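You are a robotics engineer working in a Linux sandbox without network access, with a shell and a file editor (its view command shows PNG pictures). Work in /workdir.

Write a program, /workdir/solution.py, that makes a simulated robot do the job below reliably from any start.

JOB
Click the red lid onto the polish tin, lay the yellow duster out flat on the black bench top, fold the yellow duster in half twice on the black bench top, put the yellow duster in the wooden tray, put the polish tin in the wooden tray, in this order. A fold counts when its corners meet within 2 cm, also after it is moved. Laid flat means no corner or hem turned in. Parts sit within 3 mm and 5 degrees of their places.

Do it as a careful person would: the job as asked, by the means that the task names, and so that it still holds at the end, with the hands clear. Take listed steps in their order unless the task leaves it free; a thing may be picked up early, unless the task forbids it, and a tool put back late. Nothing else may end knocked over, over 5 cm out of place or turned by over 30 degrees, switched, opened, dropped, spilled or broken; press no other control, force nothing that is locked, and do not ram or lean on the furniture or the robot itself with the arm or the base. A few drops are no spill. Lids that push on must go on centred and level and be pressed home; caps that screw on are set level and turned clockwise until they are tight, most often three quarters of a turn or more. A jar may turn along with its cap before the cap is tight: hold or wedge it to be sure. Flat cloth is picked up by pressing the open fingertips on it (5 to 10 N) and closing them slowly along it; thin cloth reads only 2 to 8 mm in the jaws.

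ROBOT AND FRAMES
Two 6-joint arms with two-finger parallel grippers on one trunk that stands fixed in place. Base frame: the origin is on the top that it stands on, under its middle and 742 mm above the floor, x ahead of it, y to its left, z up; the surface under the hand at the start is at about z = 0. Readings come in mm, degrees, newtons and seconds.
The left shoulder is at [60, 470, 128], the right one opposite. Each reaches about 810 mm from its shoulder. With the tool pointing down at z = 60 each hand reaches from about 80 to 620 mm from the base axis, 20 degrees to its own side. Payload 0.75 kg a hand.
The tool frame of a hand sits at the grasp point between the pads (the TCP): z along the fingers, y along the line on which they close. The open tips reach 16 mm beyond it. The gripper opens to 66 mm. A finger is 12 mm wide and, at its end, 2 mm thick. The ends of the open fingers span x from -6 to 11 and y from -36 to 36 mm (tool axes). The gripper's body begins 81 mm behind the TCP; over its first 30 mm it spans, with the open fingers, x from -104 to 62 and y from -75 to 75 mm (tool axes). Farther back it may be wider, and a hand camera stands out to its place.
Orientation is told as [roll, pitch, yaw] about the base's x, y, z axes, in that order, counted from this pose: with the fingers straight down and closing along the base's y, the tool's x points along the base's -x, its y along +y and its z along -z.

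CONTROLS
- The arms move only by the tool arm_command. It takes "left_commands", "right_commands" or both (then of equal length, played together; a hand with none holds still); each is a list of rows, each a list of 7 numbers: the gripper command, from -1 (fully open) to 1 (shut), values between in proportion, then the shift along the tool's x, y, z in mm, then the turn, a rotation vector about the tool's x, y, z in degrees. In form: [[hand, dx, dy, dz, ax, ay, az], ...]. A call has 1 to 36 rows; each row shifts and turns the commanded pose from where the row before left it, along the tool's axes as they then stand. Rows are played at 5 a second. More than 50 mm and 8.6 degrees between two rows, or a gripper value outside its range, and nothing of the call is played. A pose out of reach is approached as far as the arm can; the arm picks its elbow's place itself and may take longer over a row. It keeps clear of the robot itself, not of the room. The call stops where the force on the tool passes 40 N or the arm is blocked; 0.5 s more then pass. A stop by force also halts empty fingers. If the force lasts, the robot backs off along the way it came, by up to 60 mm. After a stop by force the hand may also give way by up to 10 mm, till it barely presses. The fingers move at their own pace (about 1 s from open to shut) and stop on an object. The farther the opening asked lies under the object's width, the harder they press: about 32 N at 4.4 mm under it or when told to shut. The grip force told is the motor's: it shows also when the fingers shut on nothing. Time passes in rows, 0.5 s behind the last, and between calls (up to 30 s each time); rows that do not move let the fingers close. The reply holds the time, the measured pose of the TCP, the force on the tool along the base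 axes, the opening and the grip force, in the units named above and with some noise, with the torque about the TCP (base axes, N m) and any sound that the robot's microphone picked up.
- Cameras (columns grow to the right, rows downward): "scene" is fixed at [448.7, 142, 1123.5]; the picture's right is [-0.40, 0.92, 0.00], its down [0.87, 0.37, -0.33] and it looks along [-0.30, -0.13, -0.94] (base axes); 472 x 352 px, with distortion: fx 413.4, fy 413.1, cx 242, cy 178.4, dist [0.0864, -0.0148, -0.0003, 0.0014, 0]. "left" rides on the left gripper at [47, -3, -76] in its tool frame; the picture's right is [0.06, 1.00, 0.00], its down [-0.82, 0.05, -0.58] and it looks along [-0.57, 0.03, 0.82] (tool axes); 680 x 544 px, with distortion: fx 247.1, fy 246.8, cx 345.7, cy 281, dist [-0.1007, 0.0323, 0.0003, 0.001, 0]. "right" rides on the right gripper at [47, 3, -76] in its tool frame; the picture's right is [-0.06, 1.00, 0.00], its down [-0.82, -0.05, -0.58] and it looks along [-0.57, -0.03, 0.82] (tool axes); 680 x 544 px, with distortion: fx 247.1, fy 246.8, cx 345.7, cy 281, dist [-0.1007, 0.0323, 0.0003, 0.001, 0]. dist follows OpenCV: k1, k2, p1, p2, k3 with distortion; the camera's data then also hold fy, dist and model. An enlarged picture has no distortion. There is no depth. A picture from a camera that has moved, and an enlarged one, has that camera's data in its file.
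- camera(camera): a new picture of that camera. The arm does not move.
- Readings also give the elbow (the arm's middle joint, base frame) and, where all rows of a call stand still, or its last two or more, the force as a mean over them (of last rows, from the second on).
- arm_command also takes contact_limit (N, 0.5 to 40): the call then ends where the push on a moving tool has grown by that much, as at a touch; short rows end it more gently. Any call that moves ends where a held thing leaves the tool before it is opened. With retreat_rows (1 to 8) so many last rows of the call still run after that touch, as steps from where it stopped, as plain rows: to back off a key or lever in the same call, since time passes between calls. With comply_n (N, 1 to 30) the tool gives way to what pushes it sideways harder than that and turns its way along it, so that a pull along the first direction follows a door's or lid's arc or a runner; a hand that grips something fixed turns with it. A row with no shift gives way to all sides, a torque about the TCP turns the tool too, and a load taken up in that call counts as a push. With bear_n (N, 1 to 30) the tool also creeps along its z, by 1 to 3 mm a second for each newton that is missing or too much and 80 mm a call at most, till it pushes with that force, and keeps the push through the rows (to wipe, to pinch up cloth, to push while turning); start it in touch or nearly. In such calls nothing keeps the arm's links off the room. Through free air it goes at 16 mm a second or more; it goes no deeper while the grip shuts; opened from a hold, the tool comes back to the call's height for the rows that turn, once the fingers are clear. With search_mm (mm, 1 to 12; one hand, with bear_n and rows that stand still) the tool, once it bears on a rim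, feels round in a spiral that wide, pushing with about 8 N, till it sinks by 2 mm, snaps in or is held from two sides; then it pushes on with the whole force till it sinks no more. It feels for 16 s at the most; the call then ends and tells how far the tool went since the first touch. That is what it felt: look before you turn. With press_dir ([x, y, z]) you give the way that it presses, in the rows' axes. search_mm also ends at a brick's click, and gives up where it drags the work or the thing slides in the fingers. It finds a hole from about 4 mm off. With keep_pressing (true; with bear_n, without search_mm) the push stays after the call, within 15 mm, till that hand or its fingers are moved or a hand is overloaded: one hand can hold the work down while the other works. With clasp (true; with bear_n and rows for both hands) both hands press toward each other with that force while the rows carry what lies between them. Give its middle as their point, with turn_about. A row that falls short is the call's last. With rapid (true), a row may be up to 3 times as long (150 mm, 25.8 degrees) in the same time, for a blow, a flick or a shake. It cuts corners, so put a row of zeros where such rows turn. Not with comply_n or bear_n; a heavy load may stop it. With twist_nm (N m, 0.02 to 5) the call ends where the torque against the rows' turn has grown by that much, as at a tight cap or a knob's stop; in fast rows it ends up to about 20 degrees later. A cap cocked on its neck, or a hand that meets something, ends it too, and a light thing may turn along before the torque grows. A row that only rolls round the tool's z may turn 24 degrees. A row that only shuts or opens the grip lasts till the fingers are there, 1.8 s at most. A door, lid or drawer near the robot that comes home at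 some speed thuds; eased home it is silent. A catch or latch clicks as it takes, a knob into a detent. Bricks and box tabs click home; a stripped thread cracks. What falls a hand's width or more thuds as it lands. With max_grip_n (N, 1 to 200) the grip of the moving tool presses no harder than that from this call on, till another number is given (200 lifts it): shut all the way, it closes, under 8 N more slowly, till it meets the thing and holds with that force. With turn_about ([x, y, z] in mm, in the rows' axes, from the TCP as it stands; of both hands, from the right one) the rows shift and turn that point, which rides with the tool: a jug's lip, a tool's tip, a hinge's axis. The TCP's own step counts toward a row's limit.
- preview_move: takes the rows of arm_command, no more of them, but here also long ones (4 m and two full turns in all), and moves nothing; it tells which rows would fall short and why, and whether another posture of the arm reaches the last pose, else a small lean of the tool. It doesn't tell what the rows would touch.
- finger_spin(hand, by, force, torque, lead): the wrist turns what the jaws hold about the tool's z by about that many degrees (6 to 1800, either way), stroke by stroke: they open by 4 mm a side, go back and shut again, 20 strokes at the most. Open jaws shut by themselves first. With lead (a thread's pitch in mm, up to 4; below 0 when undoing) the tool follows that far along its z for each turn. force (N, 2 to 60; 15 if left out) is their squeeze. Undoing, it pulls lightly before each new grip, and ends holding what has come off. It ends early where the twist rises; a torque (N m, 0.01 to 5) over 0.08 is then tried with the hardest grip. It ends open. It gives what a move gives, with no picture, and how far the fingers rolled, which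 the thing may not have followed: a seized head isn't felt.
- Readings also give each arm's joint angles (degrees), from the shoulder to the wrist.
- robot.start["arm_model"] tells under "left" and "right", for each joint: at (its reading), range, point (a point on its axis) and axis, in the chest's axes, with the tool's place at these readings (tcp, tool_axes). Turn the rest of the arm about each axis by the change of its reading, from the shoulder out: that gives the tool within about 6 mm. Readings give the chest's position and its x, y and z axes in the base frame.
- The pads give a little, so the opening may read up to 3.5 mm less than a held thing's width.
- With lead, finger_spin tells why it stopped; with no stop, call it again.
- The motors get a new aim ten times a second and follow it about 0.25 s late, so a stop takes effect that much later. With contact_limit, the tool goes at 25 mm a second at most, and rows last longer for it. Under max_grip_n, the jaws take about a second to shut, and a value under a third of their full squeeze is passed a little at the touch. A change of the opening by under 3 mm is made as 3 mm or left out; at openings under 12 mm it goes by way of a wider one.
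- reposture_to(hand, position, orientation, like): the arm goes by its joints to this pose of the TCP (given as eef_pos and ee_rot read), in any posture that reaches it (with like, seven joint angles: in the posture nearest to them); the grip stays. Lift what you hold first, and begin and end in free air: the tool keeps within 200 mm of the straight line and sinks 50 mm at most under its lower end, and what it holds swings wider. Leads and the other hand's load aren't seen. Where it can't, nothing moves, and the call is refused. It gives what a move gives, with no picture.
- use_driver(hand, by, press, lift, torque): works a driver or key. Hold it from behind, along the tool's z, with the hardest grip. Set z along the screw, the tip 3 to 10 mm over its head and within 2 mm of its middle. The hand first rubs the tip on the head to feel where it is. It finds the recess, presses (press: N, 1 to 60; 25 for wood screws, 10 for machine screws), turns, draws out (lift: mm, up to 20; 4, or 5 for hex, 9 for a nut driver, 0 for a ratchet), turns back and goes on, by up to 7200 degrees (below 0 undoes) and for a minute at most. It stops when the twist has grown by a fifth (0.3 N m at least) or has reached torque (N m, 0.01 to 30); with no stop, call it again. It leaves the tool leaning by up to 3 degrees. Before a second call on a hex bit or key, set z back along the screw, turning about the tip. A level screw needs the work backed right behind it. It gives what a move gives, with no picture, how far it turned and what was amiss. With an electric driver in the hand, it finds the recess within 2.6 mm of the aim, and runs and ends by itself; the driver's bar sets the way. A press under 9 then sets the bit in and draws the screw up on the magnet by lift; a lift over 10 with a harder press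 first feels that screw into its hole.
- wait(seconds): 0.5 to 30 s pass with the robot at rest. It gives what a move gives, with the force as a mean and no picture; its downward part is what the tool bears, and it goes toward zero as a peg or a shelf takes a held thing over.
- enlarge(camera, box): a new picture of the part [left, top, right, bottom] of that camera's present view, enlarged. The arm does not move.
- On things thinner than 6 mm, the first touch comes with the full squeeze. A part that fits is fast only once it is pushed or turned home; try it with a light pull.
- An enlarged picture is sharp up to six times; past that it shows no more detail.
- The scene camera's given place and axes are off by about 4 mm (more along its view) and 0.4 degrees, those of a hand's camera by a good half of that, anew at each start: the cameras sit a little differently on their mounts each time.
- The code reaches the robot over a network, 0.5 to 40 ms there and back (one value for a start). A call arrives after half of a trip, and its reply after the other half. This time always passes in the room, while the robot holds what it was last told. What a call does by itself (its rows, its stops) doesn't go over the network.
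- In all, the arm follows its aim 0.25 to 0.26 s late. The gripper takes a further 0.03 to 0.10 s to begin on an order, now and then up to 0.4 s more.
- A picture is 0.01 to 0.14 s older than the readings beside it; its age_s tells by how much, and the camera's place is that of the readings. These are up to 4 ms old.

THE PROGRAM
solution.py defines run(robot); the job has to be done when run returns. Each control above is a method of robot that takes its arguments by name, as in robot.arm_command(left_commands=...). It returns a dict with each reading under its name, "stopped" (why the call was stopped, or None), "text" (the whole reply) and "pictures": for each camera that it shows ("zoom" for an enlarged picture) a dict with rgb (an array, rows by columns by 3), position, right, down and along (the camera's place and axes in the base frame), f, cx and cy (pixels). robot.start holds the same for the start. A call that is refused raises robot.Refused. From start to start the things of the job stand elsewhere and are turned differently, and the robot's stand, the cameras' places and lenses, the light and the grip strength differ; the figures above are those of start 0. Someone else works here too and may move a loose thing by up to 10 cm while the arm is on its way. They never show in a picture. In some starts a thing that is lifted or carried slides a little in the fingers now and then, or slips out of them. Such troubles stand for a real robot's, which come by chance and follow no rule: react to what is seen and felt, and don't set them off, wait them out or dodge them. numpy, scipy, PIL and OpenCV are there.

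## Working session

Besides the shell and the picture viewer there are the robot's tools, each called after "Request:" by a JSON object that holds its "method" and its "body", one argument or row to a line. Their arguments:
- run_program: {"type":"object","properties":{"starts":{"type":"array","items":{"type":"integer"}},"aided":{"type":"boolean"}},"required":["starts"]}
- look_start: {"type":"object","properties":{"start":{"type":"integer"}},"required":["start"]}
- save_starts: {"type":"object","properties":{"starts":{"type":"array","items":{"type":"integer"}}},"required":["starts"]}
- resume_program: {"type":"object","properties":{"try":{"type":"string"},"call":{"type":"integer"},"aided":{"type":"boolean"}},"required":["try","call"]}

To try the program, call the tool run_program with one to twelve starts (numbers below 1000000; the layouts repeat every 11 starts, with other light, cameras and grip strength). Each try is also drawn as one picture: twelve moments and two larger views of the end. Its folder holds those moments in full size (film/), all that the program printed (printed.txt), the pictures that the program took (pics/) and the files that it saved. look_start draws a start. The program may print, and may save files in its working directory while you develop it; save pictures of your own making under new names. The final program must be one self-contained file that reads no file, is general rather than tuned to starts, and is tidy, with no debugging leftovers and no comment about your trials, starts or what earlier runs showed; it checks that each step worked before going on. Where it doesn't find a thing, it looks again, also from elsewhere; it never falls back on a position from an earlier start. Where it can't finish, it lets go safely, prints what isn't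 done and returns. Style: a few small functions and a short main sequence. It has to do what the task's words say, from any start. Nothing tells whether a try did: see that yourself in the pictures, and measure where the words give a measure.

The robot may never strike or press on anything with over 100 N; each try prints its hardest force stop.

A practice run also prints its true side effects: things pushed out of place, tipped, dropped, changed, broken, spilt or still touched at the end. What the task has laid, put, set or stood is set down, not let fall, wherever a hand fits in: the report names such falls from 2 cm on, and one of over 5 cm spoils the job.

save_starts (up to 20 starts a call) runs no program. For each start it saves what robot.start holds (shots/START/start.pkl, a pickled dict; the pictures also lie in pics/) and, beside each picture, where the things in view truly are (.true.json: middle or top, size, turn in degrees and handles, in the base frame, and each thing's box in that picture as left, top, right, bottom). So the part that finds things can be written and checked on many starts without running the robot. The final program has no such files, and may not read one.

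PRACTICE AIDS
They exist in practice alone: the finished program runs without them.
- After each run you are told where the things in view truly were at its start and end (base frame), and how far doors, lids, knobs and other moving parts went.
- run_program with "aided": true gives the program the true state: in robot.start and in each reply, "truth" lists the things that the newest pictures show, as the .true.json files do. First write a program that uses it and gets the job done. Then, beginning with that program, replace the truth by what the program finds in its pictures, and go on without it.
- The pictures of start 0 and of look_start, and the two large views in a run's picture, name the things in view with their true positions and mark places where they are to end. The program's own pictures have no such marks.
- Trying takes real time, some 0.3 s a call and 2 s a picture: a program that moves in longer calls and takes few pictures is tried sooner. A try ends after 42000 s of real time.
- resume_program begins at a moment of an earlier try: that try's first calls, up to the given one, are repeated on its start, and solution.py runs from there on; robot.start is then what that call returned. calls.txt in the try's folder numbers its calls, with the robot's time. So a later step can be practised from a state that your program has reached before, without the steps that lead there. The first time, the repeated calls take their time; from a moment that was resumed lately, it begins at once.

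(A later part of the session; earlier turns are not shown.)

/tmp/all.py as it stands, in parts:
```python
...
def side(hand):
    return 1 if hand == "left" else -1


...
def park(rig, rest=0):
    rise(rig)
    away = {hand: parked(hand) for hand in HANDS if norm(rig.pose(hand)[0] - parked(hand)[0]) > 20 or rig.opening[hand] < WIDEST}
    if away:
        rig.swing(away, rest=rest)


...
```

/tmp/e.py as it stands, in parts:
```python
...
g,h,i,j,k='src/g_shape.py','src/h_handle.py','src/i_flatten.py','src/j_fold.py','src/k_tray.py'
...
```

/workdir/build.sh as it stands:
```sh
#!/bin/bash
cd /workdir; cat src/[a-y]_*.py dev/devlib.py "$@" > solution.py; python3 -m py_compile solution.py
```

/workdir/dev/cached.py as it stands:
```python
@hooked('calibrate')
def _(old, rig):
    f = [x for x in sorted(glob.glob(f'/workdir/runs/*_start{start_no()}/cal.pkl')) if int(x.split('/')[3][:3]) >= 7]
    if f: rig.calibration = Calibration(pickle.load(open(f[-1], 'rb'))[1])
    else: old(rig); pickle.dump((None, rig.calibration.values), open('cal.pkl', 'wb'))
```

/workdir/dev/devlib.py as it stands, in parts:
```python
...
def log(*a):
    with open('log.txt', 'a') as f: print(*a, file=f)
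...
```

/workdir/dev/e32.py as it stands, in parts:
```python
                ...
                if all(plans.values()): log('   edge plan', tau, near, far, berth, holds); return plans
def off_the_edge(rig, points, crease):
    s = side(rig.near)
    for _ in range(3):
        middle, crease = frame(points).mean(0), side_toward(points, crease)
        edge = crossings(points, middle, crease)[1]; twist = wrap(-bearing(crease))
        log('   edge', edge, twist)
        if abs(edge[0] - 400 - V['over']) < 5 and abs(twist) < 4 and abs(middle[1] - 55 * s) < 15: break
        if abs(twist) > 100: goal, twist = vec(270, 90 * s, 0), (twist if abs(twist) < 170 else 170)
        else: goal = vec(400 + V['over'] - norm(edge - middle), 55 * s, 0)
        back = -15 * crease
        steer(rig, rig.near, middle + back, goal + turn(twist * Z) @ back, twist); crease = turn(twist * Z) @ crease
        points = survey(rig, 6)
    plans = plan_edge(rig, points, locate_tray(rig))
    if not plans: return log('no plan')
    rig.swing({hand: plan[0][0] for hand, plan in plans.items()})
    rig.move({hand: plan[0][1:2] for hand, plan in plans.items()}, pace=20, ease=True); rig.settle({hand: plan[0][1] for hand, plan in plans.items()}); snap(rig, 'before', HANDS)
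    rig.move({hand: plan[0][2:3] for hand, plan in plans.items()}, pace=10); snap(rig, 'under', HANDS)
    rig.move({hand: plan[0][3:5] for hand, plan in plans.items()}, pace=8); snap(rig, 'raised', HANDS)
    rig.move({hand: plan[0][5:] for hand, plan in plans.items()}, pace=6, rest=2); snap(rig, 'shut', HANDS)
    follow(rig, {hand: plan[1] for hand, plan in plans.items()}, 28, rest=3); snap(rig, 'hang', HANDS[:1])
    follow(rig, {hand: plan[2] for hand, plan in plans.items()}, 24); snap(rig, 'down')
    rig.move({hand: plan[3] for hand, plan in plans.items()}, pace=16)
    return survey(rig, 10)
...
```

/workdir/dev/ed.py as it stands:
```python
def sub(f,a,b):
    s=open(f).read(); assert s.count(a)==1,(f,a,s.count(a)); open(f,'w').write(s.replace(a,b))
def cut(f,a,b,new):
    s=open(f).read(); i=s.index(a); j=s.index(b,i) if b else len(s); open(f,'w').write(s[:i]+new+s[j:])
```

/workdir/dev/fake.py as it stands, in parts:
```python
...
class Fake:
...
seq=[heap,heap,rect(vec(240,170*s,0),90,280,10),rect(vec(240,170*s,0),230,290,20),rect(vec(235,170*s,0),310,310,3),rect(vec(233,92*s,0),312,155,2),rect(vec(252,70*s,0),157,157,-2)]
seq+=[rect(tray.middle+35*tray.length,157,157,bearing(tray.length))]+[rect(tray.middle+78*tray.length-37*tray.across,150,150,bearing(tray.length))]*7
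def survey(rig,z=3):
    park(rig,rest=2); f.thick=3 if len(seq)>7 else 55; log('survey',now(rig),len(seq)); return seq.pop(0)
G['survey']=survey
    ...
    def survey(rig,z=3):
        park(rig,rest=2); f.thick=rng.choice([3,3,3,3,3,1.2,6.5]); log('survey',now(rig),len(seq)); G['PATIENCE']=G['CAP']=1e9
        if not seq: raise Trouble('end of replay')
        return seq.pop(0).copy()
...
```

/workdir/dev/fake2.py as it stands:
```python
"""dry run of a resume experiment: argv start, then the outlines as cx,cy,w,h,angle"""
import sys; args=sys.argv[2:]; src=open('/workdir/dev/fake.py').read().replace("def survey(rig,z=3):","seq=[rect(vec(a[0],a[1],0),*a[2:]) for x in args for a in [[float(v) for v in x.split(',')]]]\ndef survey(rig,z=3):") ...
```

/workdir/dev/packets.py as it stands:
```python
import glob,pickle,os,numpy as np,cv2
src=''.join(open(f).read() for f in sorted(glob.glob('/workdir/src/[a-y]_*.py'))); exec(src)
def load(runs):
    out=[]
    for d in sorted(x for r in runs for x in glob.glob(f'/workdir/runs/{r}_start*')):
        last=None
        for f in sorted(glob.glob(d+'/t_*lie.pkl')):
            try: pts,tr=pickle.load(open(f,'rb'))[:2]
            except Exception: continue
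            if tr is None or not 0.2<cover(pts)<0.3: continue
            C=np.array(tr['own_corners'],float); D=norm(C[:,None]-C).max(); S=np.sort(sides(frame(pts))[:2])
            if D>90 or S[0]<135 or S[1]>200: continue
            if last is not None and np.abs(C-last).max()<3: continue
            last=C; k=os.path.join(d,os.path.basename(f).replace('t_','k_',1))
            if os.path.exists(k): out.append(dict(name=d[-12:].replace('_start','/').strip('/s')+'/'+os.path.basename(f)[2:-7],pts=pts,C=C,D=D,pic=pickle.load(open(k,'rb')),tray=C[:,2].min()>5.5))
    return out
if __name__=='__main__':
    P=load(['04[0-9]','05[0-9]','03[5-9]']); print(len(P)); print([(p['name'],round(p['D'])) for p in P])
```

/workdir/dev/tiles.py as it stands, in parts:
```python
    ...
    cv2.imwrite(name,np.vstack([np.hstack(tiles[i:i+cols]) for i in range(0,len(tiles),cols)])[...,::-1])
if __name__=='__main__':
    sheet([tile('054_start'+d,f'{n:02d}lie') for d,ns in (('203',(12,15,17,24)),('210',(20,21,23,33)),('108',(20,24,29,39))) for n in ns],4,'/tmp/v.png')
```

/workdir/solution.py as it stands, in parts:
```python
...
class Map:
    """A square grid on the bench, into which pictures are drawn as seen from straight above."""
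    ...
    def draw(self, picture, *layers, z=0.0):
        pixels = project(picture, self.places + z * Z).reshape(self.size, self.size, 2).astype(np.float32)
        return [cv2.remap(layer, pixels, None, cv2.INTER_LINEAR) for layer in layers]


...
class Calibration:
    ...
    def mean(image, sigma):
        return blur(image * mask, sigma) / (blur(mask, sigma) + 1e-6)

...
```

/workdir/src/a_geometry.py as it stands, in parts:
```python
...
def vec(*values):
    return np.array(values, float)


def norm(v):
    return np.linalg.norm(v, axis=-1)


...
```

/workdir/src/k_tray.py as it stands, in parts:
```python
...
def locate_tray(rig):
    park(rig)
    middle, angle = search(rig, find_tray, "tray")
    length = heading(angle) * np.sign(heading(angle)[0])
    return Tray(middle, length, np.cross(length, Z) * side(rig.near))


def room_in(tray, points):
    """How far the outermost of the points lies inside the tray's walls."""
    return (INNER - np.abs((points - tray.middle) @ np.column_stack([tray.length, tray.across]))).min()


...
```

```bash
cd /workdir && python3 - <<'E'
import sys; sys.path.insert(0,'dev')
from ed import *
f='dev/e32.py'
sub(f,"""def off_the_edge(rig, points, crease):
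    s = side(rig.near)
""","""def brink(rig, tray):
    square = [vec(349 + ahead, aside, 0) for ahead in range(-78, 79, 26) for aside in (-78, 78)]
    return next(y for y in np.arange(30, -200, -5) * side(rig.far) if max(room_in(tray, point + y * Y) for point in square) < -22)
def off_the_edge(rig, points, crease):
    s = side(rig.near); lane = brink(rig, locate_tray(rig)); log('   lane', lane)
""")
sub(f,"abs(middle[1] - 55 * s) < 15","abs(middle[1] - lane) < 10")
sub(f,"norm(edge - middle), 55 * s, 0)","norm(edge - middle), lane, 0)")
sub('dev/fake.py',"def survey(rig,z=3):\n    park(rig,rest=2); f.thick=3 if len(seq)>7 else 55;","if os.environ.get('SEQ'): seq=eval(os.environ['SEQ'])+[seq[-1]]*9; f.thick=3\ndef survey(rig,z=3):\n    park(rig,rest=2); f.thick=3 if len(seq)>7 else 55;")
E
./build.sh dev/cached.py dev/e32.py && SEQ="[rect(vec(233,92*s,0),312,155,2),rect(vec(200,70*s,0),157,157,-2),rect(vec(349,-20*s,0),157,157,-1),rect(vec(349,-20*s,0),157,157,-1),rect(vec(349,-20*s,0),157,157,-1)]" python3 dev/fake.py 16; cat /tmp/dry_start16/log.txt | cut -c1-250
```

```text
t 21.1 left TRUNK [ 94.  -71.3 104. ]
t 21.1 left TRUNK [ 80.6 -73.5 101.3]
t 21.1 left TRUNK [ 67.1 -75.8  98.6]
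t 21.1 left TRUNK [ 53.6 -78.1  95.8]
t 21.1 left TRUNK [ 40.2 -80.3  93.1]
t 21.1 left TRUNK [ 26.7 -82.6  90.4]
t 21.1 left TRUNK [ 13.3 -84.8  87.7]
t 21.1 left TRUNK [ -0.2 -87.1  85. ]
t 21.1 left TRUNK [-13.  -89.2  80.6]
t 21.1 left TRUNK [-25.8 -91.4  76.3]
t 21.1 left TRUNK [-38.6 -93.5  72. ]
t 21.1 left TRUNK [-51.4 -95.7  67.6]
t 21.1 left TRUNK [-64.2 -97.8  63.3]
t 21.1 left TRUNK [ -77. -100.   59.]
t 21.1 left TRUNK [ -89.8 -102.1   54.7]
t 21.1 left TRUNK [-102.6 -104.3   50.3]
t 29.2 left TRUNK [-105.2 -122.7  125.5]
t 29.2 left TRUNK [ -59.9 -122.1  133.9]
t 29.2 left TRUNK [ -10.  -117.   143.1]
t 29.2 left TRUNK [  44.6 -105.7  153. ]
t 29.2 left TRUNK [102.8 -86.3 163.5]
time 97 calls 47 left 8
T 1798830898.4583647 {'opening': 42, 'force': 21, 'margin': 8, 'short': 0, 'tau': 45, 'over': 27, 'tilt': 20}
survey t=2 14
turn_over {'left': array([385.7, -10.1,   0. ]), 'right': array([ 390.6, -163.6,    0. ])} {'left': array([ 74.6, -21.3,   0. ]), 'right': array([  81.2, -174.5,    0. ])} {'left': array([336.1, -21.8,   0. ]), 'right': array([ 340.3, -153.3,    0. ]
   pinch t=16 (42, 21, 28, 0.7, (0, inf), 0) True left at [357.4 -30.1] closing 2 lean 30 w=3 right at [ 360.9 -143.6] closing -178 lean 30 w=3
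   duster lifted t=16 tips [[336.4, -30.8, 33.0], [339.9, -144.3, 33.0]] w=[3, 3]
   duster drawn t=17 tips [[395.2, -28.8, 41.0], [398.7, -142.3, 41.0]] w=[3, 3]
   target [-198.9 -257.1    0. ]
   duster apex t=21 tips [[149.6, -70.2, 101.1], [153.6, -183.7, 101.1]] w=[3, 3]
   duster down t=26 tips [[-148.8, -120.7, 20.0], [-144.3, -234.2, 20.0]] w=[3, 3]
   ends {'left': array([-154.5, -111.9,    0. ]), 'right': array([-149.4, -243.4,    0. ])}
   duster open t=28 tips [[-178.1, -121.7, 19.0], [-173.6, -235.2, 19.0]] w=[66.0, 66.0]
survey t=34 13
   lane 30
   edge [278.5 -72.7   0. ] 1.9999991539112614
survey t=49 12
   edge [427.5  18.6   0. ] 1.0000002969011916
survey t=62 11
   edge [427.5  18.6   0. ] 1.0000002969011916
survey t=74 10
   edge plan 40 47 26 Berth(middle=array([175. , 231.5,   6. ]), way=array([-1. , -0.2,  0. ]), run_up=0) {'left': array([398. ,  73.7,   0. ]), 'right': array([398. , -31.4,   0. ])}
   duster before t=78 tips [[422.7, 73.2, -2.8], [422.7, -31.8, -2.8]] w=[66.0, 66.0]
   duster under t=80 tips [[382.7, 73.9, -2.8], [382.7, -31.1, -2.8]] w=[66.0, 66.0]
   duster raised t=82 tips [[372.7, 74.1, 30.2], [372.7, -30.9, 30.2]] w=[66.0, 66.0]
   duster shut t=84 tips [[398.0, 73.7, 9.0], [398.0, -31.4, 9.0]] w=[3, 3]
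   duster hang t=88 tips [[282.0, 309.9, 178.0], [302.0, 206.8, 178.0]] w=[3, 3]
   duster down t=91 tips [[116.7, 274.8, 24.0], [136.7, 171.7, 24.0]] w=[3, 3]
survey t=97 9
T 1798830910.2165446
```

Request:
{"method": "resume_program", "body": {
  "try": "054_start210",
  "call": 256,
  "aided": true
}}

```text
start 210: the program ran to its end; ended at 429 s after 109 calls; force stops 4, the hardest at 53 N; side effects: none; picture: runs/055_start210/film.png
truly, at the start (base frame, mm): polish tin middle [333.0, -314.0, 18.0], turned 115.0 degrees; polish tin lid middle [254.0, -461.0, 7.0], turned 87.0 degrees; yellow duster middle [-141.0, -60.0, 23.0], its own corners [[-80.0, -84.0, 1.0], [-99.0, 50.0, 2.0], [-107.0, -101.0, 10.0], [-190.0, -171.0, 1.0]], 22% lying open; black bench top top [90.0, 0.0, 0.0], turned 90.0 degrees; wooden tray top [145.0, 232.0, 6.0], turned 97.0 degrees; wooden tray middle [145.0, 232.0, 14.0], turned 97.0 degrees
truly, at the end (base frame, mm): polish tin middle [283.0, -536.0, 18.0], turned 76.0 degrees; polish tin lid middle [283.0, -536.0, 33.0], turned 85.0 degrees; yellow duster middle [157.0, 219.0, 11.0], its own corners [[215.0, 144.0, 7.0], [235.0, 154.0, 7.0], [241.0, 143.0, 9.0], [242.0, 150.0, 10.0]], 27% lying open; black bench top top [90.0, 0.0, 0.0], turned 90.0 degrees; wooden tray top [145.0, 232.0, 6.0], turned 97.0 degrees; wooden tray middle [145.0, 232.0, 14.0], turned 97.0 degrees
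```

Request:
{"method": "resume_program", "body": {
  "try": "054_start210",
  "call": 288,
  "aided": true
}}

```text
start 210: the program ran to its end; ended at 438 s after 72 calls; force stops 3, the hardest at 40 N; side effects: none; picture: runs/056_start210/film.png
truly, at the start (base frame, mm): polish tin middle [333.0, -314.0, 18.0], turned 115.0 degrees; polish tin lid middle [254.0, -461.0, 7.0], turned 87.0 degrees; yellow duster middle [-141.0, -60.0, 23.0], its own corners [[-80.0, -84.0, 1.0], [-99.0, 50.0, 2.0], [-107.0, -101.0, 10.0], [-190.0, -171.0, 1.0]], 22% lying open; black bench top top [90.0, 0.0, 0.0], turned 90.0 degrees; wooden tray top [145.0, 232.0, 6.0], turned 97.0 degrees; wooden tray middle [145.0, 232.0, 14.0], turned 97.0 degrees
truly, at the end (base frame, mm): polish tin middle [283.0, -536.0, 18.0], turned 76.0 degrees; polish tin lid middle [283.0, -536.0, 33.0], turned 85.0 degrees; yellow duster middle [148.0, 224.0, 11.0], its own corners [[228.0, 286.0, 9.0], [221.0, 286.0, 7.0], [231.0, 288.0, 12.0], [232.0, 287.0, 10.0]], 25% lying open; black bench top top [90.0, 0.0, 0.0], turned 90.0 degrees; wooden tray top [145.0, 232.0, 6.0], turned 97.0 degrees; wooden tray middle [145.0, 232.0, 14.0], turned 97.0 degrees
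```

```bash
cd /workdir; cat runs/055_start210/log.txt | cut -c1-330; echo; cat runs/056_start210/log.txt | cut -c1-330; ls runs/055_start210 runs/056_start210
```

```text
T 1798831650.992214 {'opening': 42, 'force': 21, 'margin': 8, 'short': 0, 'tau': 45, 'over': 27, 'tilt': 20}
   duster LIE 1 t=327 cover=0.503 sides=[316.4 153.4 311.  153.9] frame=[320.  158.3] [[392, -164, 1], [396, -167, 3], [82, -178, 2], [83, -171, 1]] open 0.51 top 16.0 pairs 7 all 314 xy 314
turn_over {'left': array([392.1, -18.3,   0. ]), 'right': array([ 390. , -172.2,    0. ])} {'left': array([ 75.8, -27.8,   0. ]), 'right': array([  79.1, -181.1,    0. ])} {'left': array([342.4, -29.7,   0. ]), 'right': array([ 339.6, -161.6,    0. ])}
   pinch t=344 (42, 21, 28, 0.7, (0, inf), 0) True left at [363.7 -38.1] closing 2 lean 30 w=3.8 right at [ 360.4 -152. ] closing -178 lean 30 w=2.5
   duster lifted t=344 tips [[338.5, -33.3, 9.3], [335.6, -152.2, 15.6]] w=[3.8, 2.5] [[352, -164, 2], [353, -165, 3], [100, -176, 1], [98, -168, 1]] open 0.42 top 25.0 pairs 8 all 255 xy 255
   duster drawn t=346 tips [[402.2, -35.3, 38.4], [401.4, -153.1, 45.2]] w=[3.8, 2.5] [[425, -163, 22], [415, -167, 27], [143, -171, 1], [142, -162, 1]] open 0.46 top 55.0 pairs 12 all 284 xy 283
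   target [ 140.3 -174.3    0. ]
   duster apex t=349 tips [[308.0, -36.0, 94.0], [310.0, -153.7, 99.3]] w=[3.8, 2.5] [[339, -161, 75], [324, -169, 83], [143, -171, 1], [142, -162, 1]] open 0.32 top 110.0 pairs 19 all 210 xy 197
   duster down t=352 tips [[191.9, -36.1, 22.9], [198.6, -153.5, 21.0]] w=[3.8, 2.5] [[227, -157, 29], [216, -166, 9], [144, -172, 1], [142, -163, 1]] open 0.26 top 35.0 pairs 25 all 90 xy 85
   ends {'left': array([179.6, -29.4,   0. ]), 'right': array([ 189.9, -160.9,    0. ])}
   duster open t=354 tips [[157.7, -34.3, 13.1], [165.6, -154.9, 16.9]] w=[65.8, 66.0] [[219, -153, 27], [200, -160, 18], [142, -173, 1], [139, -165, 1]] open 0.27 top 32.0 pairs 22 all 85 xy 81
   duster LIE 2 t=359 cover=0.252 sides=[152.4 156.4 151.  156.3] frame=[158.  160.6] [[218, -153, 27], [201, -159, 19], [142, -173, 1], [139, -165, 1]] open 0.27 top 32.0 pairs 20 all 84 xy 80
   lane 25
   edge [279.4 -76.    0. ] -8.526260175100361
   duster LIE 3 t=375 cover=0.253 sides=[150.5 156.7 151.2 158.2] frame=[159.1 161.6] [[346, -40, 27], [330, -43, 19], [269, -50, 1], [267, -41, 1]] open 0.27 top 32.0 pairs 18 all 83 xy 79
   edge [419.2  27.6   0. ] -1.134080368155793
   duster LIE 4 t=388 cover=0.253 sides=[148.9 158.  151.1 158. ] frame=[159.2 161.4] [[345, -41, 27], [330, -43, 20], [269, -50, 1], [267, -41, 1]] open 0.27 top 32.0 pairs 17 all 82 xy 78
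   edge [419.5  28.4   0. ] -1.4686385226589493
   duster LIE 5 t=401 cover=0.252 sides=[150.3 157.9 149.6 157.4] frame=[158.8 161.5] [[347, -41, 27], [332, -43, 20], [271, -49, 1], [269, -41, 1]] open 0.27 top 31.0 pairs 17 all 82 xy 78
   edge plan 45 38 26 Berth(middle=array([167.2, 222.9,   6. ]), way=array([-1. , -0.1,  0. ]), run_up=0) {'left': array([398. ,  82.1,   0. ]), 'right': array([398. , -24.7,   0. ])}
   duster before t=409 tips [[424.6, 81.5, -1.3], [425.5, -23.3, 2.7]] w=[65.8, 66.0] [[347, -41, 27], [332, -43, 20], [271, -49, 1], [269, -41, 1]] open 0.27 top 31.0 pairs 17 all 82 xy 78
   duster under t=411 tips [[386.4, 82.5, -5.5], [389.1, -27.3, 1.0]] w=[66.0, 66.0] [[347, -41, 27], [332, -43, 20], [271, -49, 1], [269, -41, 1]] open 0.27 top 31.0 pairs 17 all 82 xy 78
   STOP t=413 stopped in row 7 (left hand): the force on the tool passed its limit at 40 N (the readings are from after the stop); the commanded pose is now the measured one {'left': (array([386.8,  84. ,  -7. ]), [-5.0, 3.2, -0.2]), 'right': (array([389.2, -28.5,  30.9]), [-8.2, -6.0, 1.4])}
   duster raised t=413 tips [[386.8, 84.0, -7.0], [389.2, -28.5, 30.9]] w=[65.8, 66.0] [[347, -41, 27], [332, -43, 20], [271, -49, 1], [269, -41, 1]] open 0.27 top 32.0 pairs 17 all 82 xy 78
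   STOP t=414 stopped in row 6 (left hand): the force on the tool passed its limit at 40 N (the readings are from after the stop); the commanded pose is now the measured one {'left': (array([389.9,  83.8, -10.5]), [-1.7, 0.7, 0.9]), 'right': (array([383.7, -27.4,  21.9]), [-2.2, -1.9, -0.1])}
   duster shut t=414 tips [[389.9, 83.8, -10.5], [383.7, -27.4, 21.9]] w=[55.5, 44.0] [[346, -40, 27], [331, -42, 20], [270, -48, 1], [269, -39, 1]] open 0.27 top 37.0 pairs 17 all 81 xy 77
   STOP t=416 stopped in row 4 (left hand): the force on the tool passed its limit at 40 N (the readings are from after the stop); the commanded pose is now the measured one {'left': (array([391.9,  83.4,  -7.6]), [-2.5, 0.6, -0.2]), 'right': (array([386.8, -27. ,  32.8]), [-8.5, -5.0, 1.3])}
   STOP t=417 stopped in row 3 (left hand): the force on the tool passed its limit at 53 N (the readings are from after the stop); the commanded pose is now the measured one {'left': (array([397.1, 101.8,  13.9]), [-6.5, 4.4, 3.9]), 'right': (array([384.7,  -9.8,  43.1]), [0.6, 0.2, 1.6])}
   duster hang t=417 tips [[397.1, 101.8, 13.9], [384.7, -9.8, 43.1]] w=[3.2, 3.8] [[338, -26, 31], [328, -24, 25], [272, -26, 2], [272, -18, 1]] open 0.23 top 65.0 pairs 12 all 73 xy 66
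   duster down t=422 tips [[110.3, 268.1, 20.6], [125.8, 162.0, 25.1]] w=[3.0, 3.8] [[221, 147, 7], [241, 158, 7], [247, 147, 9], [249, 154, 11]] open 0.22 top 50.0 pairs 23 all 29 xy 29
   duster LIE 6 t=429 cover=0.257 sides=[158.1 146.9 158.3 155.1] frame=[163.  160.8] [[215, 144, 7], [235, 154, 7], [241, 143, 9], [242, 150, 10]] open 0.27 top 27.0 pairs 22 all 28 xy 28
T 1798831892.9561868

T 1798832019.4980896 {'opening': 42, 'force': 21, 'margin': 8, 'short': 0, 'tau': 45, 'over': 27, 'tilt': 20}
   duster LIE 1 t=363 cover=0.250 sides=[156.8 155.2 148.7 154.6] frame=[158.7 160.4] [[336, -142, 4], [338, -144, 5], [334, -146, 1], [335, -139, 2]] open 0.26 top 17.0 pairs 6 all 7 xy 7
   lane 25
   edge [183.2 -73.3   0. ] 179.60517672138224
   duster LIE 2 t=381 cover=0.257 sides=[156.  159.  154.4 156.5] frame=[160.  162.6] [[215, -6, 4], [213, -4, 5], [218, -1, 1], [216, -8, 2]] open 0.26 top 17.0 pairs 7 all 7 xy 7
   edge [ 351.5 -113.     0. ] 10.429536042809076
   duster LIE 3 t=396 cover=0.256 sides=[156.3 154.8 158.9 155.2] frame=[162.1 159.6] [[266, 107, 4], [264, 108, 5], [269, 112, 1], [267, 105, 2]] open 0.26 top 16.0 pairs 7 all 8 xy 7
   edge [419.5  27.1   0. ] -0.4047987610748578
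   duster LIE 4 t=409 cover=0.256 sides=[156.3 154.9 157.5 156.7] frame=[162.3 159.4] [[266, 108, 4], [264, 109, 5], [269, 113, 1], [267, 105, 2]] open 0.26 top 16.0 pairs 8 all 8 xy 8
   edge plan 45 38 26 Berth(middle=array([167.2, 222.9,   6. ]), way=array([-1. , -0.1,  0. ]), run_up=0) {'left': array([398.,  83.,   0.]), 'right': array([398. , -22.6,   0. ])}
   duster before t=417 tips [[424.8, 83.2, 0.6], [425.8, -21.9, 1.5]] w=[66.0, 66.0] [[265, 107, 4], [263, 109, 5], [268, 112, 1], [267, 105, 2]] open 0.26 top 16.0 pairs 7 all 7 xy 7
   duster under t=419 tips [[387.5, 83.1, 1.1], [386.2, -26.3, -7.3]] w=[66.0, 66.0] [[265, 107, 4], [263, 109, 5], [268, 112, 1], [267, 105, 2]] open 0.26 top 16.0 pairs 7 all 7 xy 7
   STOP t=420 stopped in row 6 (right hand): the force on the tool passed its limit at 40 N (the readings are from after the stop); the commanded pose is now the measured one {'left': (array([388.5,  85.8,  24.9]), [0.6, -0.2, 0.9]), 'right': (array([386.7, -25.4,  -7.4]), [-3.4, -1.5, -0.1])}
   duster raised t=420 tips [[388.5, 85.8, 24.9], [386.7, -25.4, -7.4]] w=[66.0, 66.0] [[265, 107, 4], [263, 109, 5], [268, 112, 1], [267, 105, 2]] open 0.26 top 16.0 pairs 7 all 7 xy 7
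   STOP t=422 stopped in row 6 (right hand): the force on the tool passed its limit at 40 N (the readings are from after the stop); the commanded pose is now the measured one {'left': (array([384. ,  84.8,  21.8]), [2.1, -1.4, 0.4]), 'right': (array([390.4, -25.1, -10.8]), [2.3, 0.9, 0.3])}
   duster shut t=422 tips [[384.0, 84.8, 21.8], [390.4, -25.1, -10.8]] w=[44.0, 61.8] [[264, 104, 4], [262, 106, 5], [267, 110, 1], [265, 102, 2]] open 0.26 top 21.0 pairs 8 all 8 xy 8
   STOP t=424 stopped in row 4 (right hand): the force on the tool passed its limit at 40 N (the readings are from after the stop); the commanded pose is now the measured one {'left': (array([386.5,  84.7,  33.1]), [-8.3, 5.7, 0.2]), 'right': (array([393. , -24.8,  -8.5]), [-3.3, -1.3, -0.7])}
   duster hang t=427 tips [[269.8, 295.0, 177.4], [286.1, 187.0, 175.0]] w=[4.5, 2.5] [[273, 291, 40], [271, 293, 43], [289, 299, 48], [289, 293, 44]] open 0.08 top 210.0 pairs 7 all 20 xy 19
   duster down t=430 tips [[105.1, 266.3, 25.9], [126.9, 168.6, 20.3]] w=[5.0, 2.5] [[227, 294, 8], [220, 293, 7], [231, 299, 11], [230, 296, 10]] open 0.21 top 58.0 pairs 7 all 13 xy 13
   duster LIE 5 t=438 cover=0.245 sides=[141.  135.4 159.5 152.9] frame=[164.2 159.8] [[228, 286, 9], [221, 286, 7], [231, 288, 12], [232, 287, 10]] open 0.25 top 42.0 pairs 7 all 11 xy 11
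T 1798832183.1881466
runs/055_start210:
calls.txt
film
film.png
k_01apex_left.pkl
k_01apex_left.png
k_01apex_zoom.pkl
k_01apex_zoom.png
k_01down_left.pkl
k_01down_left.png
k_01down_zoom.pkl
k_01down_zoom.png
k_01lie.pkl
k_01lie.png
k_01lifted_left.pkl
k_01lifted_left.png
k_01lifted_right.pkl
k_01lifted_right.png
k_01lifted_zoom.pkl
k_01lifted_zoom.png
k_01open_left.pkl
k_01open_left.png
k_01open_zoom.pkl
k_01open_zoom.png
k_01tail.pkl
k_01tail.png
k_02lie.pkl
k_02lie.png
k_03lie.pkl
k_03lie.png
k_04lie.pkl
k_04lie.png
k_05before_left.pkl
k_05before_left.png
k_05before_right.pkl
k_05before_right.png
k_05before_zoom.pkl
k_05before_zoom.png
k_05hang_left.pkl
k_05hang_left.png
k_05hang_zoom.pkl
k_05hang_zoom.png
k_05lie.pkl
k_05lie.png
k_05raised_left.pkl
k_05raised_left.png
k_05raised_right.pkl
k_05raised_right.png
k_05raised_zoom.pkl
k_05raised_zoom.png
k_05shut_left.pkl
k_05shut_left.png
k_05shut_right.pkl
k_05shut_right.png
k_05shut_zoom.pkl
k_05shut_zoom.png
k_05under_left.pkl
k_05under_left.png
k_05under_right.pkl
k_05under_right.png
k_05under_zoom.pkl
k_05under_zoom.png
k_06lie.pkl
k_06lie.png
log.txt
pics
printed.txt
solution.py
t_01lie.pkl
t_02lie.pkl
t_03lie.pkl
t_04lie.pkl
t_05lie.pkl
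t_06lie.pkl

runs/056_start210:
calls.txt
film
film.png
k_01lie.pkl
k_01lie.png
k_02lie.pkl
k_02lie.png
k_03lie.pkl
k_03lie.png
k_04before_left.pkl
k_04before_left.png
k_04before_right.pkl
k_04before_right.png
k_04before_zoom.pkl
k_04before_zoom.png
k_04hang_left.pkl
k_04hang_left.png
k_04hang_zoom.pkl
k_04hang_zoom.png
k_04lie.pkl
k_04lie.png
k_04raised_left.pkl
k_04raised_left.png
k_04raised_right.pkl
k_04raised_right.png
k_04raised_zoom.pkl
k_04raised_zoom.png
k_04shut_left.pkl
k_04shut_left.png
k_04shut_right.pkl
k_04shut_right.png
k_04shut_zoom.pkl
k_04shut_zoom.png
k_04under_left.pkl
k_04under_left.png
k_04under_right.pkl
k_04under_right.png
k_04under_zoom.pkl
k_04under_zoom.png
k_05lie.pkl
k_05lie.png
log.txt
pics
printed.txt
solution.py
t_01lie.pkl
t_02lie.pkl
t_03lie.pkl
t_04lie.pkl
t_05lie.pkl
```

```bash
cd /workdir && cat dev/tiles.py | head -30; python3 - <<'E'
import cv2, numpy as np
def sheet(files,out,cols,w=500):
    ims=[]
    for f in files:
        im=cv2.imread(f); im=cv2.resize(im,(w,int(w*0.8))); cv2.putText(im,f.split('/')[-1],(5,18),0,0.55,(255,255,255),1); ims.append(im)
    while len(ims)%cols: ims.append(ims[0]*0)
    cv2.imwrite(out,np.vstack([np.hstack(ims[i:i+cols]) for i in range(0,len(ims),cols)]))
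d='runs/055_start210/k_'
sheet([d+x+'.png' for x in ['05before_left','05before_right','05before_zoom','05under_left','05under_right','05under_zoom','05raised_left','05raised_right','05raised_zoom']],'/tmp/a.png',3,600)
sheet([d+x+'.png' for x in ['01lifted_left','01lifted_right','01lifted_zoom','01apex_left','01apex_zoom','01down_left','01down_zoom','01open_left','02lie']],'/tmp/b.png',3,600)
E
cat > dev/sheet.py <<'E'
import cv2, numpy as np, sys, glob
def sheet(files,out,cols,w=500):
    ims=[]
    for f in files:
        im=cv2.imread(f); h=int(w*0.8); s=min(w/im.shape[1],h/im.shape[0]); im=cv2.resize(im,None,fx=s,fy=s,interpolation=cv2.INTER_AREA)[:h,:w]; im=cv2.copyMakeBorder(im,0,h-im.shape[0],0,w-im.shape[1],0)
        cv2.putText(im,f.split('/')[-2][:3]+'_'+f.split('/')[-2].split('start')[-1]+' '+f.split('/')[-1][2:-4],(5,18),0,0.55,(255,255,255),1); ims.append(im)
    while len(ims)%cols: ims.append(ims[0]*0)
    cv2.imwrite(out,np.vstack([np.hstack(ims[i:i+cols]) for i in range(0,len(ims),cols)]))
if __name__=='__main__':
    sheet([f for p in sys.argv[4:] for f in sorted(glob.glob(p))],sys.argv[1],int(sys.argv[2]),int(sys.argv[3]))
E
```

```text
import sys; sys.path.insert(0,'dev')
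from packets import *
def tile(d,n,size=440,half=200,mid=None):
    pic=pickle.load(open(f'/workdir/runs/{d}/k_{n}.pkl','rb')); s=1 if int(d.split('start')[1])%11==7 else -1
    g=Map(vec(235,170*s) if mid is None else mid,half,2*half/size); im=g.draw(pic,pic['rgb'],z=3)[0]
    im=np.ascontiguousarray(im.transpose(1,0,2)[::-1,::-1]); im=cv2.resize(im,(size,size)); cv2.putText(im,f'{d[-3:]} {n}',(4,14),0,0.5,(255,255,255),1); return im
def sheet(tiles,cols,name):
    while len(tiles)%cols: tiles.append(np.zeros_like(tiles[0]))
    cv2.imwrite(name,np.vstack([np.hstack(tiles[i:i+cols]) for i in range(0,len(tiles),cols)])[...,::-1])
if __name__=='__main__':
    sheet([tile('054_start'+d,f'{n:02d}lie') for d,ns in (('203',(12,15,17,24)),('210',(20,21,23,33)),('108',(20,24,29,39))) for n in ns],4,'/tmp/v.png')
```

View /tmp/a.png

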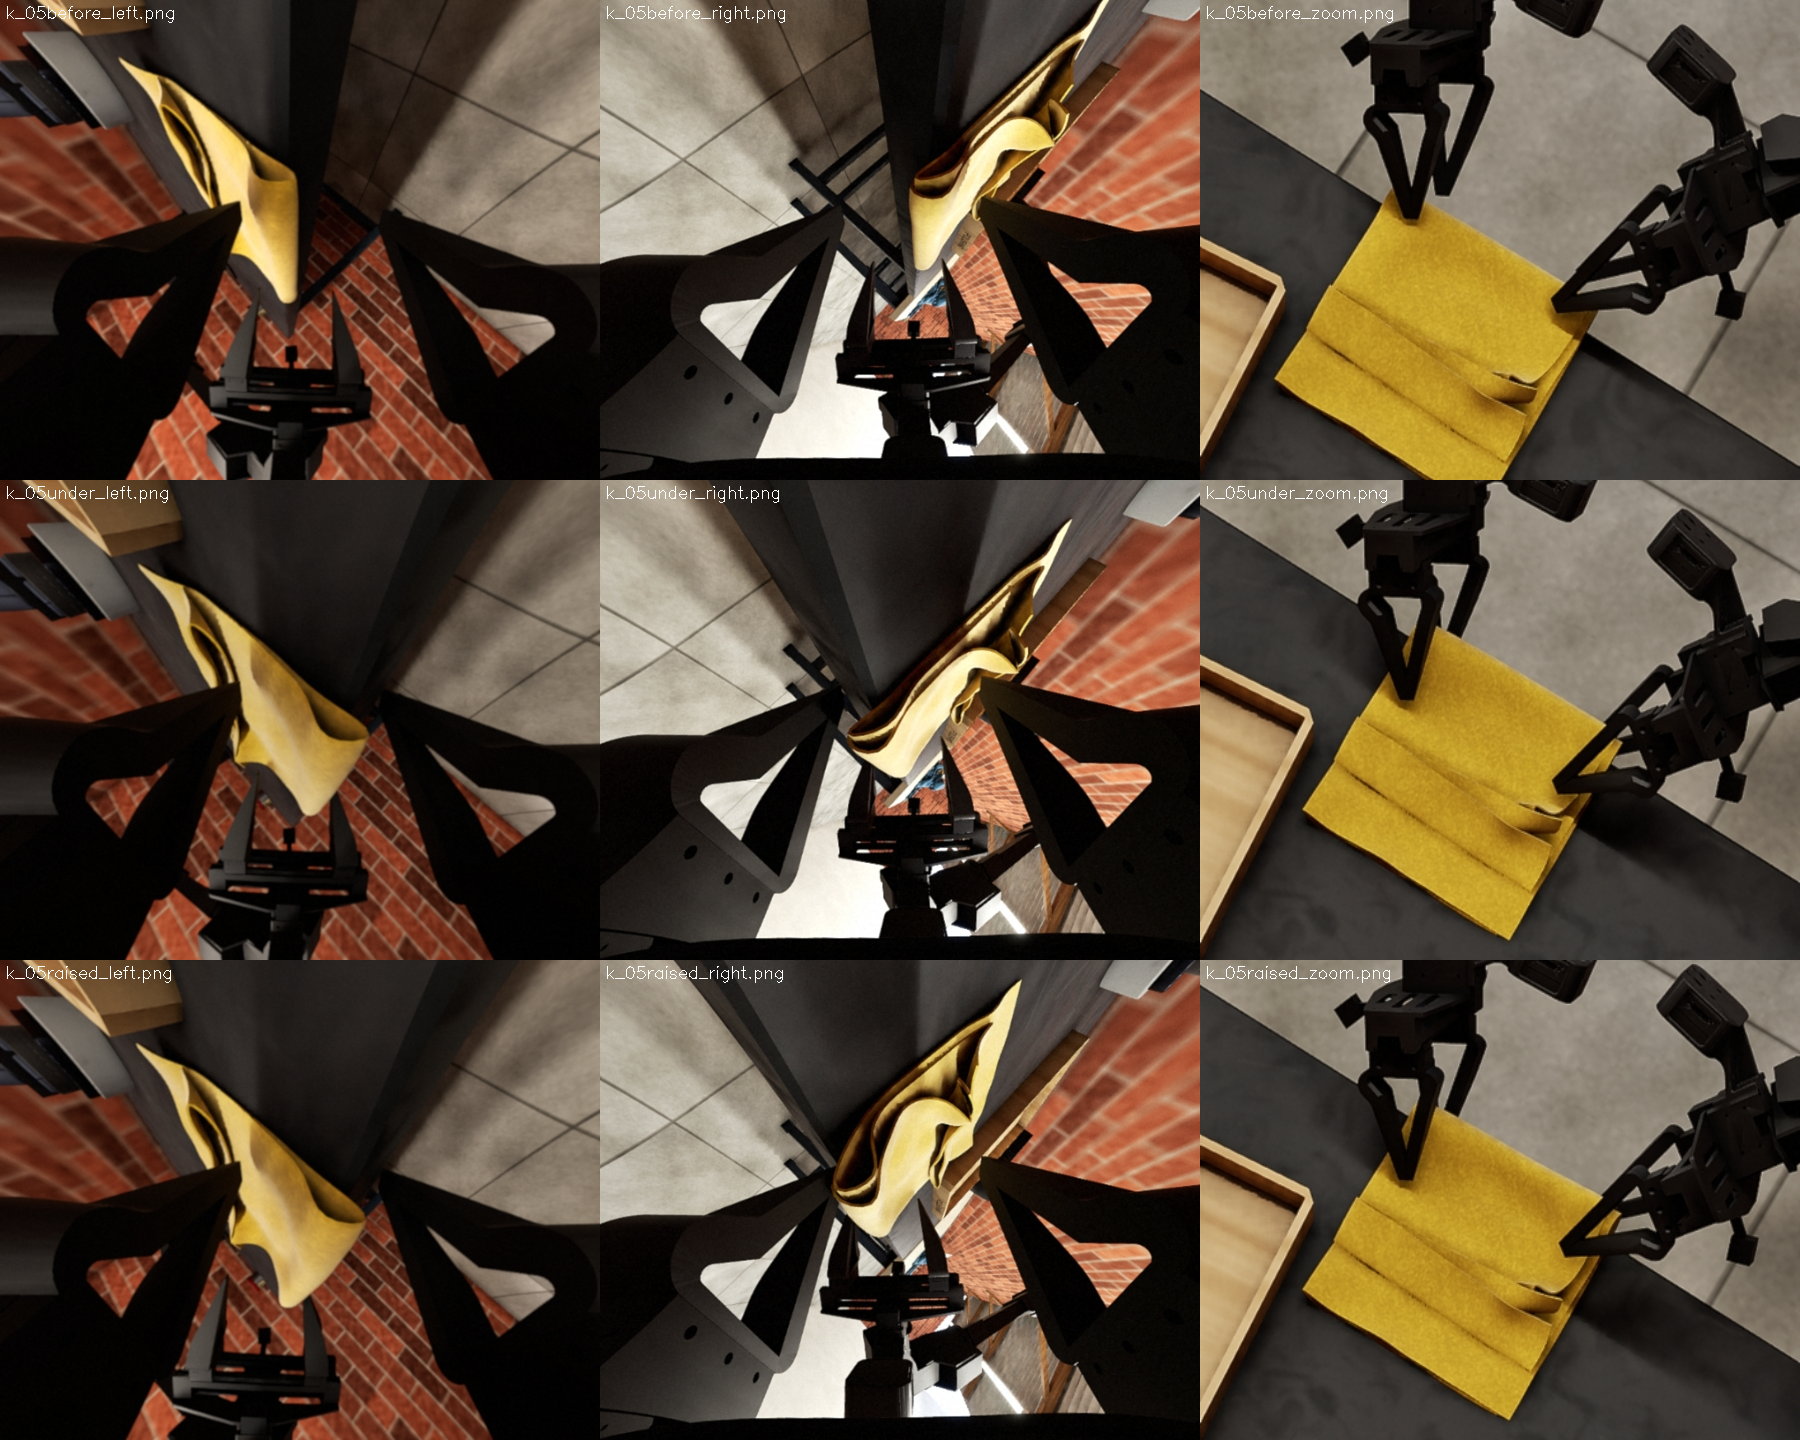

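View /tmp/b.png

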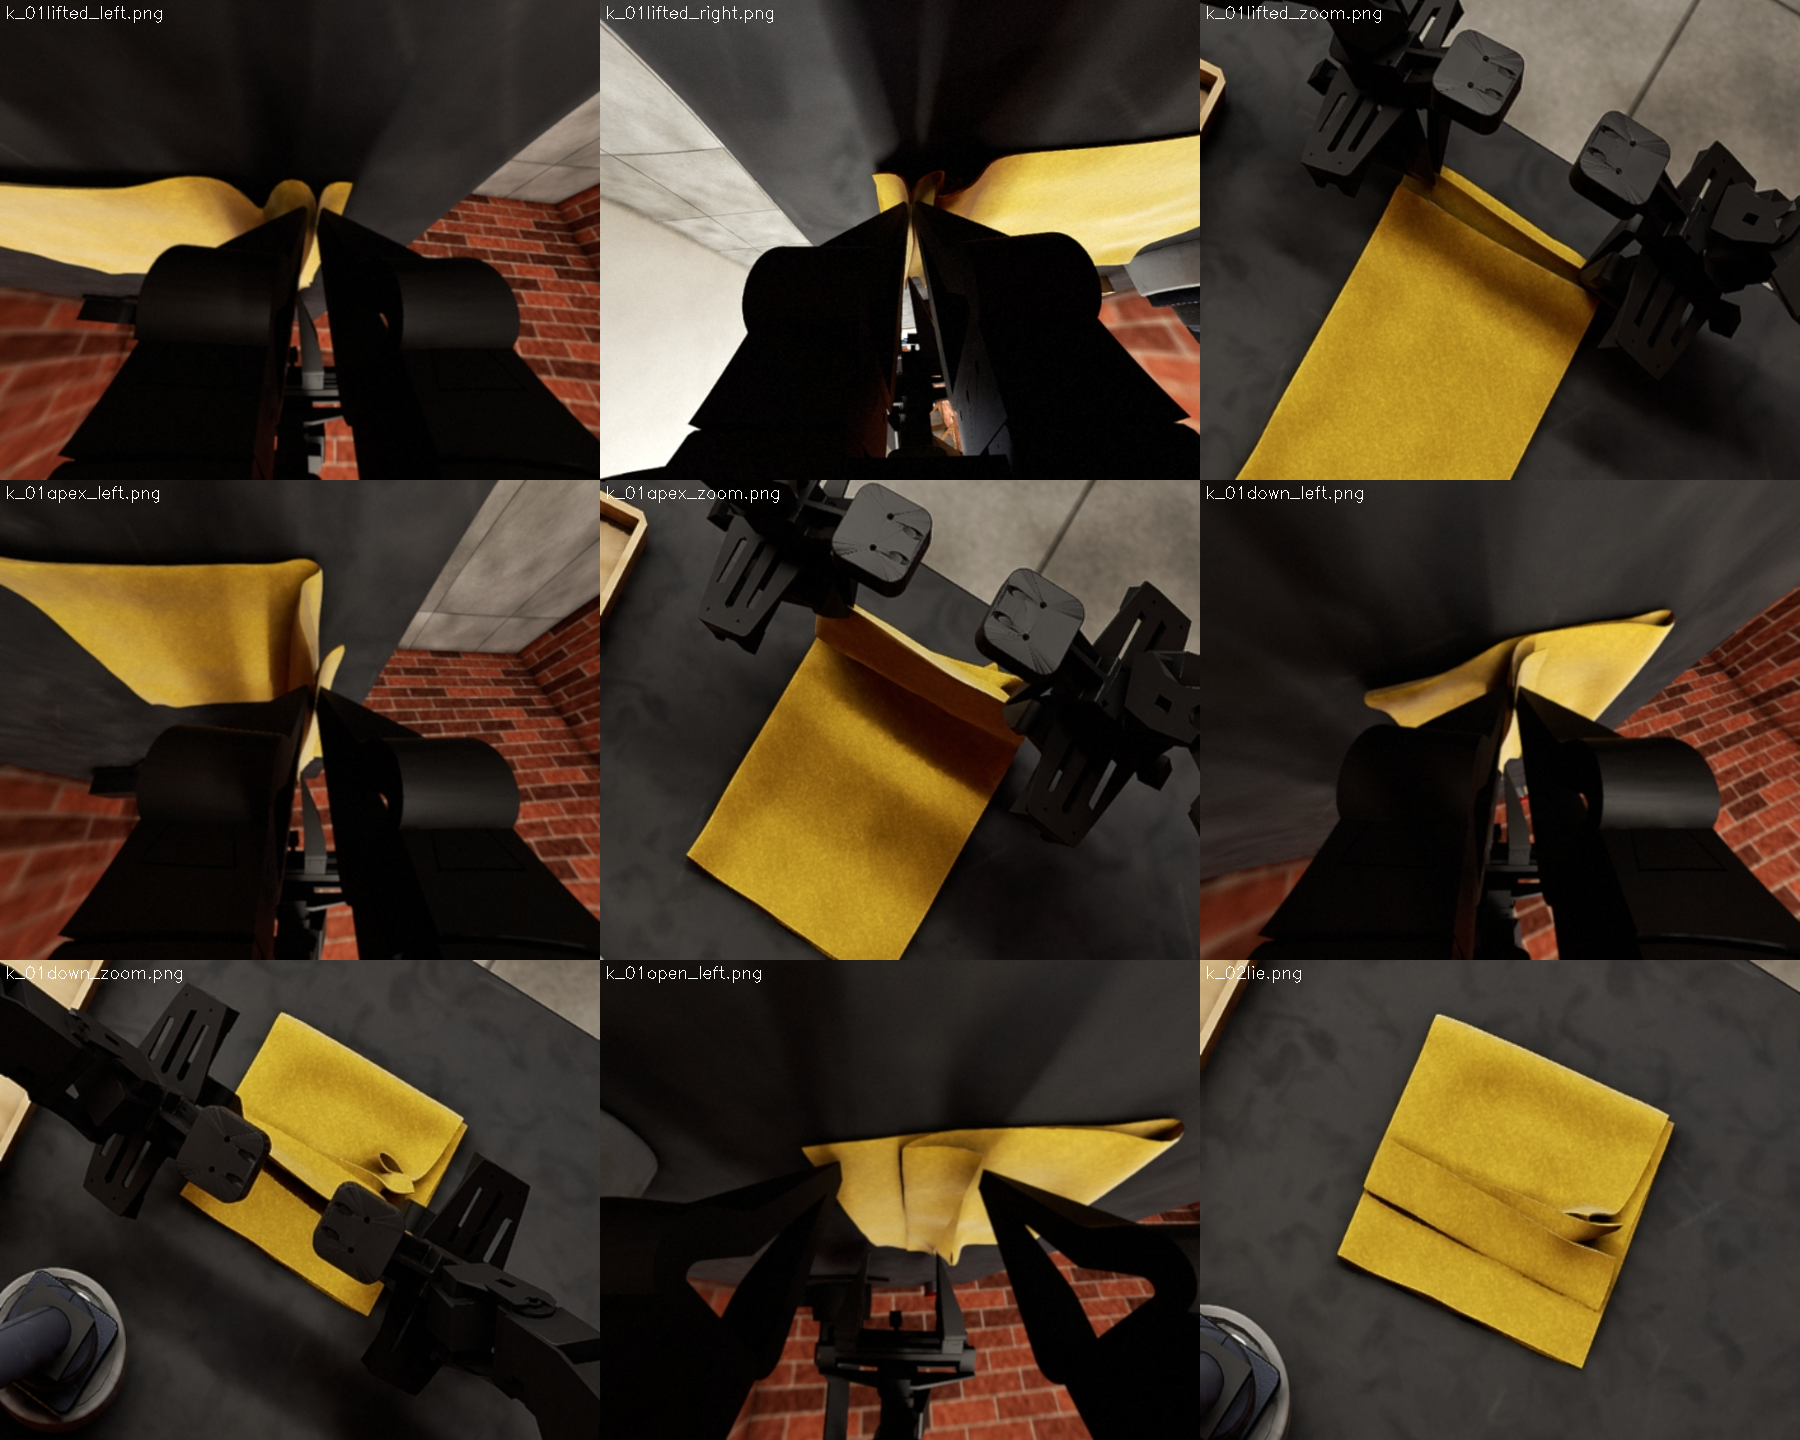

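```bash
cd /workdir && python3 - <<'E'
import json,glob
for f in sorted(glob.glob('shots/*/pics/000_scene.true.json'),key=lambda f:int(f.split('/')[1]))[:40]:
    T=json.load(open(f))['things']
    print(f.split('/')[1],[ {k:v for k,v in t.items() if k!='box'} for t in T if 'bench' in t['name']])
E
cat > /tmp/edge.py <<'E'
import runpy,os,sys,pickle
os.chdir('/tmp/dry_start16')
S=runpy.run_path('/workdir/solution.py'); G=S['run'].__globals__; globals().update({k:v for k,v in G.items() if not k.startswith('__')})
for f in ['055_start210/k_05lie','055_start210/k_05before_zoom','056_start210/k_04lie']:
    pic=pickle.load(open(f'/workdir/runs/{f}.pkl','rb'))
    g=Map(vec(400,25),130,0.5); im=g.draw(pic,pic['rgb'],z=0)[0]
    v=im.astype(float).mean(2)
    for y in (-90,-75,125,140):
        r=int((y-g.origin[1])/0.5); p=v[r-4:r+4].mean(0); d=np.diff(gaussian_filter1d(p,2)); k=d[200:340].argmax()+200; print(f,y,g.origin[0]+k*0.5+0.25,end='; ')
    print()
E
python3 /tmp/edge.py
```

```text
0 [{'name': 'black bench top', 'top': [90.0, -100.0, 0.0], 'size': [1280.0, 620.0], 'yaw': 90.0}]
1 [{'name': 'black bench top', 'top': [90.0, 0.0, 0.0], 'size': [1280.0, 620.0], 'yaw': 90.0}]
2 [{'name': 'black bench top', 'top': [90.0, 0.0, 0.0], 'size': [1280.0, 620.0], 'yaw': 90.0}]
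3 [{'name': 'black bench top', 'top': [90.0, -100.0, 0.0], 'size': [1280.0, 620.0], 'yaw': 90.0}]
4 [{'name': 'black bench top', 'top': [90.0, -100.0, 0.0], 'size': [1280.0, 620.0], 'yaw': 90.0}]
5 [{'name': 'black bench top', 'top': [90.0, -100.0, 0.0], 'size': [1280.0, 620.0], 'yaw': 90.0}]
6 [{'name': 'black bench top', 'top': [90.0, -100.0, 0.0], 'size': [1280.0, 620.0], 'yaw': 90.0}]
7 [{'name': 'black bench top', 'top': [260.0, -50.0, 0.0], 'size': [1280.0, 620.0], 'yaw': -90.0}]
8 [{'name': 'black bench top', 'top': [90.0, 0.0, 0.0], 'size': [1280.0, 620.0], 'yaw': 90.0}]
9 [{'name': 'black bench top', 'top': [90.0, 0.0, 0.0], 'size': [1280.0, 620.0], 'yaw': 90.0}]
10 [{'name': 'black bench top', 'top': [90.0, -100.0, 0.0], 'size': [1280.0, 620.0], 'yaw': 90.0}]
11 [{'name': 'black bench top', 'top': [90.0, -100.0, 0.0], 'size': [1280.0, 620.0], 'yaw': 90.0}]
12 [{'name': 'black bench top', 'top': [90.0, 0.0, 0.0], 'size': [1280.0, 620.0], 'yaw': 90.0}]
13 [{'name': 'black bench top', 'top': [90.0, 0.0, 0.0], 'size': [1280.0, 620.0], 'yaw': 90.0}]
14 [{'name': 'black bench top', 'top': [90.0, -100.0, 0.0], 'size': [1280.0, 620.0], 'yaw': 90.0}]
15 [{'name': 'black bench top', 'top': [90.0, -100.0, 0.0], 'size': [1280.0, 620.0], 'yaw': 90.0}]
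16 [{'name': 'black bench top', 'top': [90.0, -100.0, 0.0], 'size': [1280.0, 620.0], 'yaw': 90.0}]
17 [{'name': 'black bench top', 'top': [90.0, -100.0, 0.0], 'size': [1280.0, 620.0], 'yaw': 90.0}]
18 [{'name': 'black bench top', 'top': [260.0, -50.0, 0.0], 'size': [1280.0, 620.0], 'yaw': -90.0}]
19 [{'name': 'black bench top', 'top': [90.0, 0.0, 0.0], 'size': [1280.0, 620.0], 'yaw': 90.0}]
055_start210/k_05lie -90 405.75; 055_start210/k_05lie -75 405.75; 055_start210/k_05lie 125 406.75; 055_start210/k_05lie 140 406.75; 
055_start210/k_05before_zoom -90 405.25; 055_start210/k_05before_zoom -75 405.25; 055_start210/k_05before_zoom 125 406.25; 055_start210/k_05before_zoom 140 406.75; 
056_start210/k_04lie -90 405.75; 056_start210/k_04lie -75 405.75; 056_start210/k_04lie 125 406.25; 056_start210/k_04lie 140 406.75; 
```

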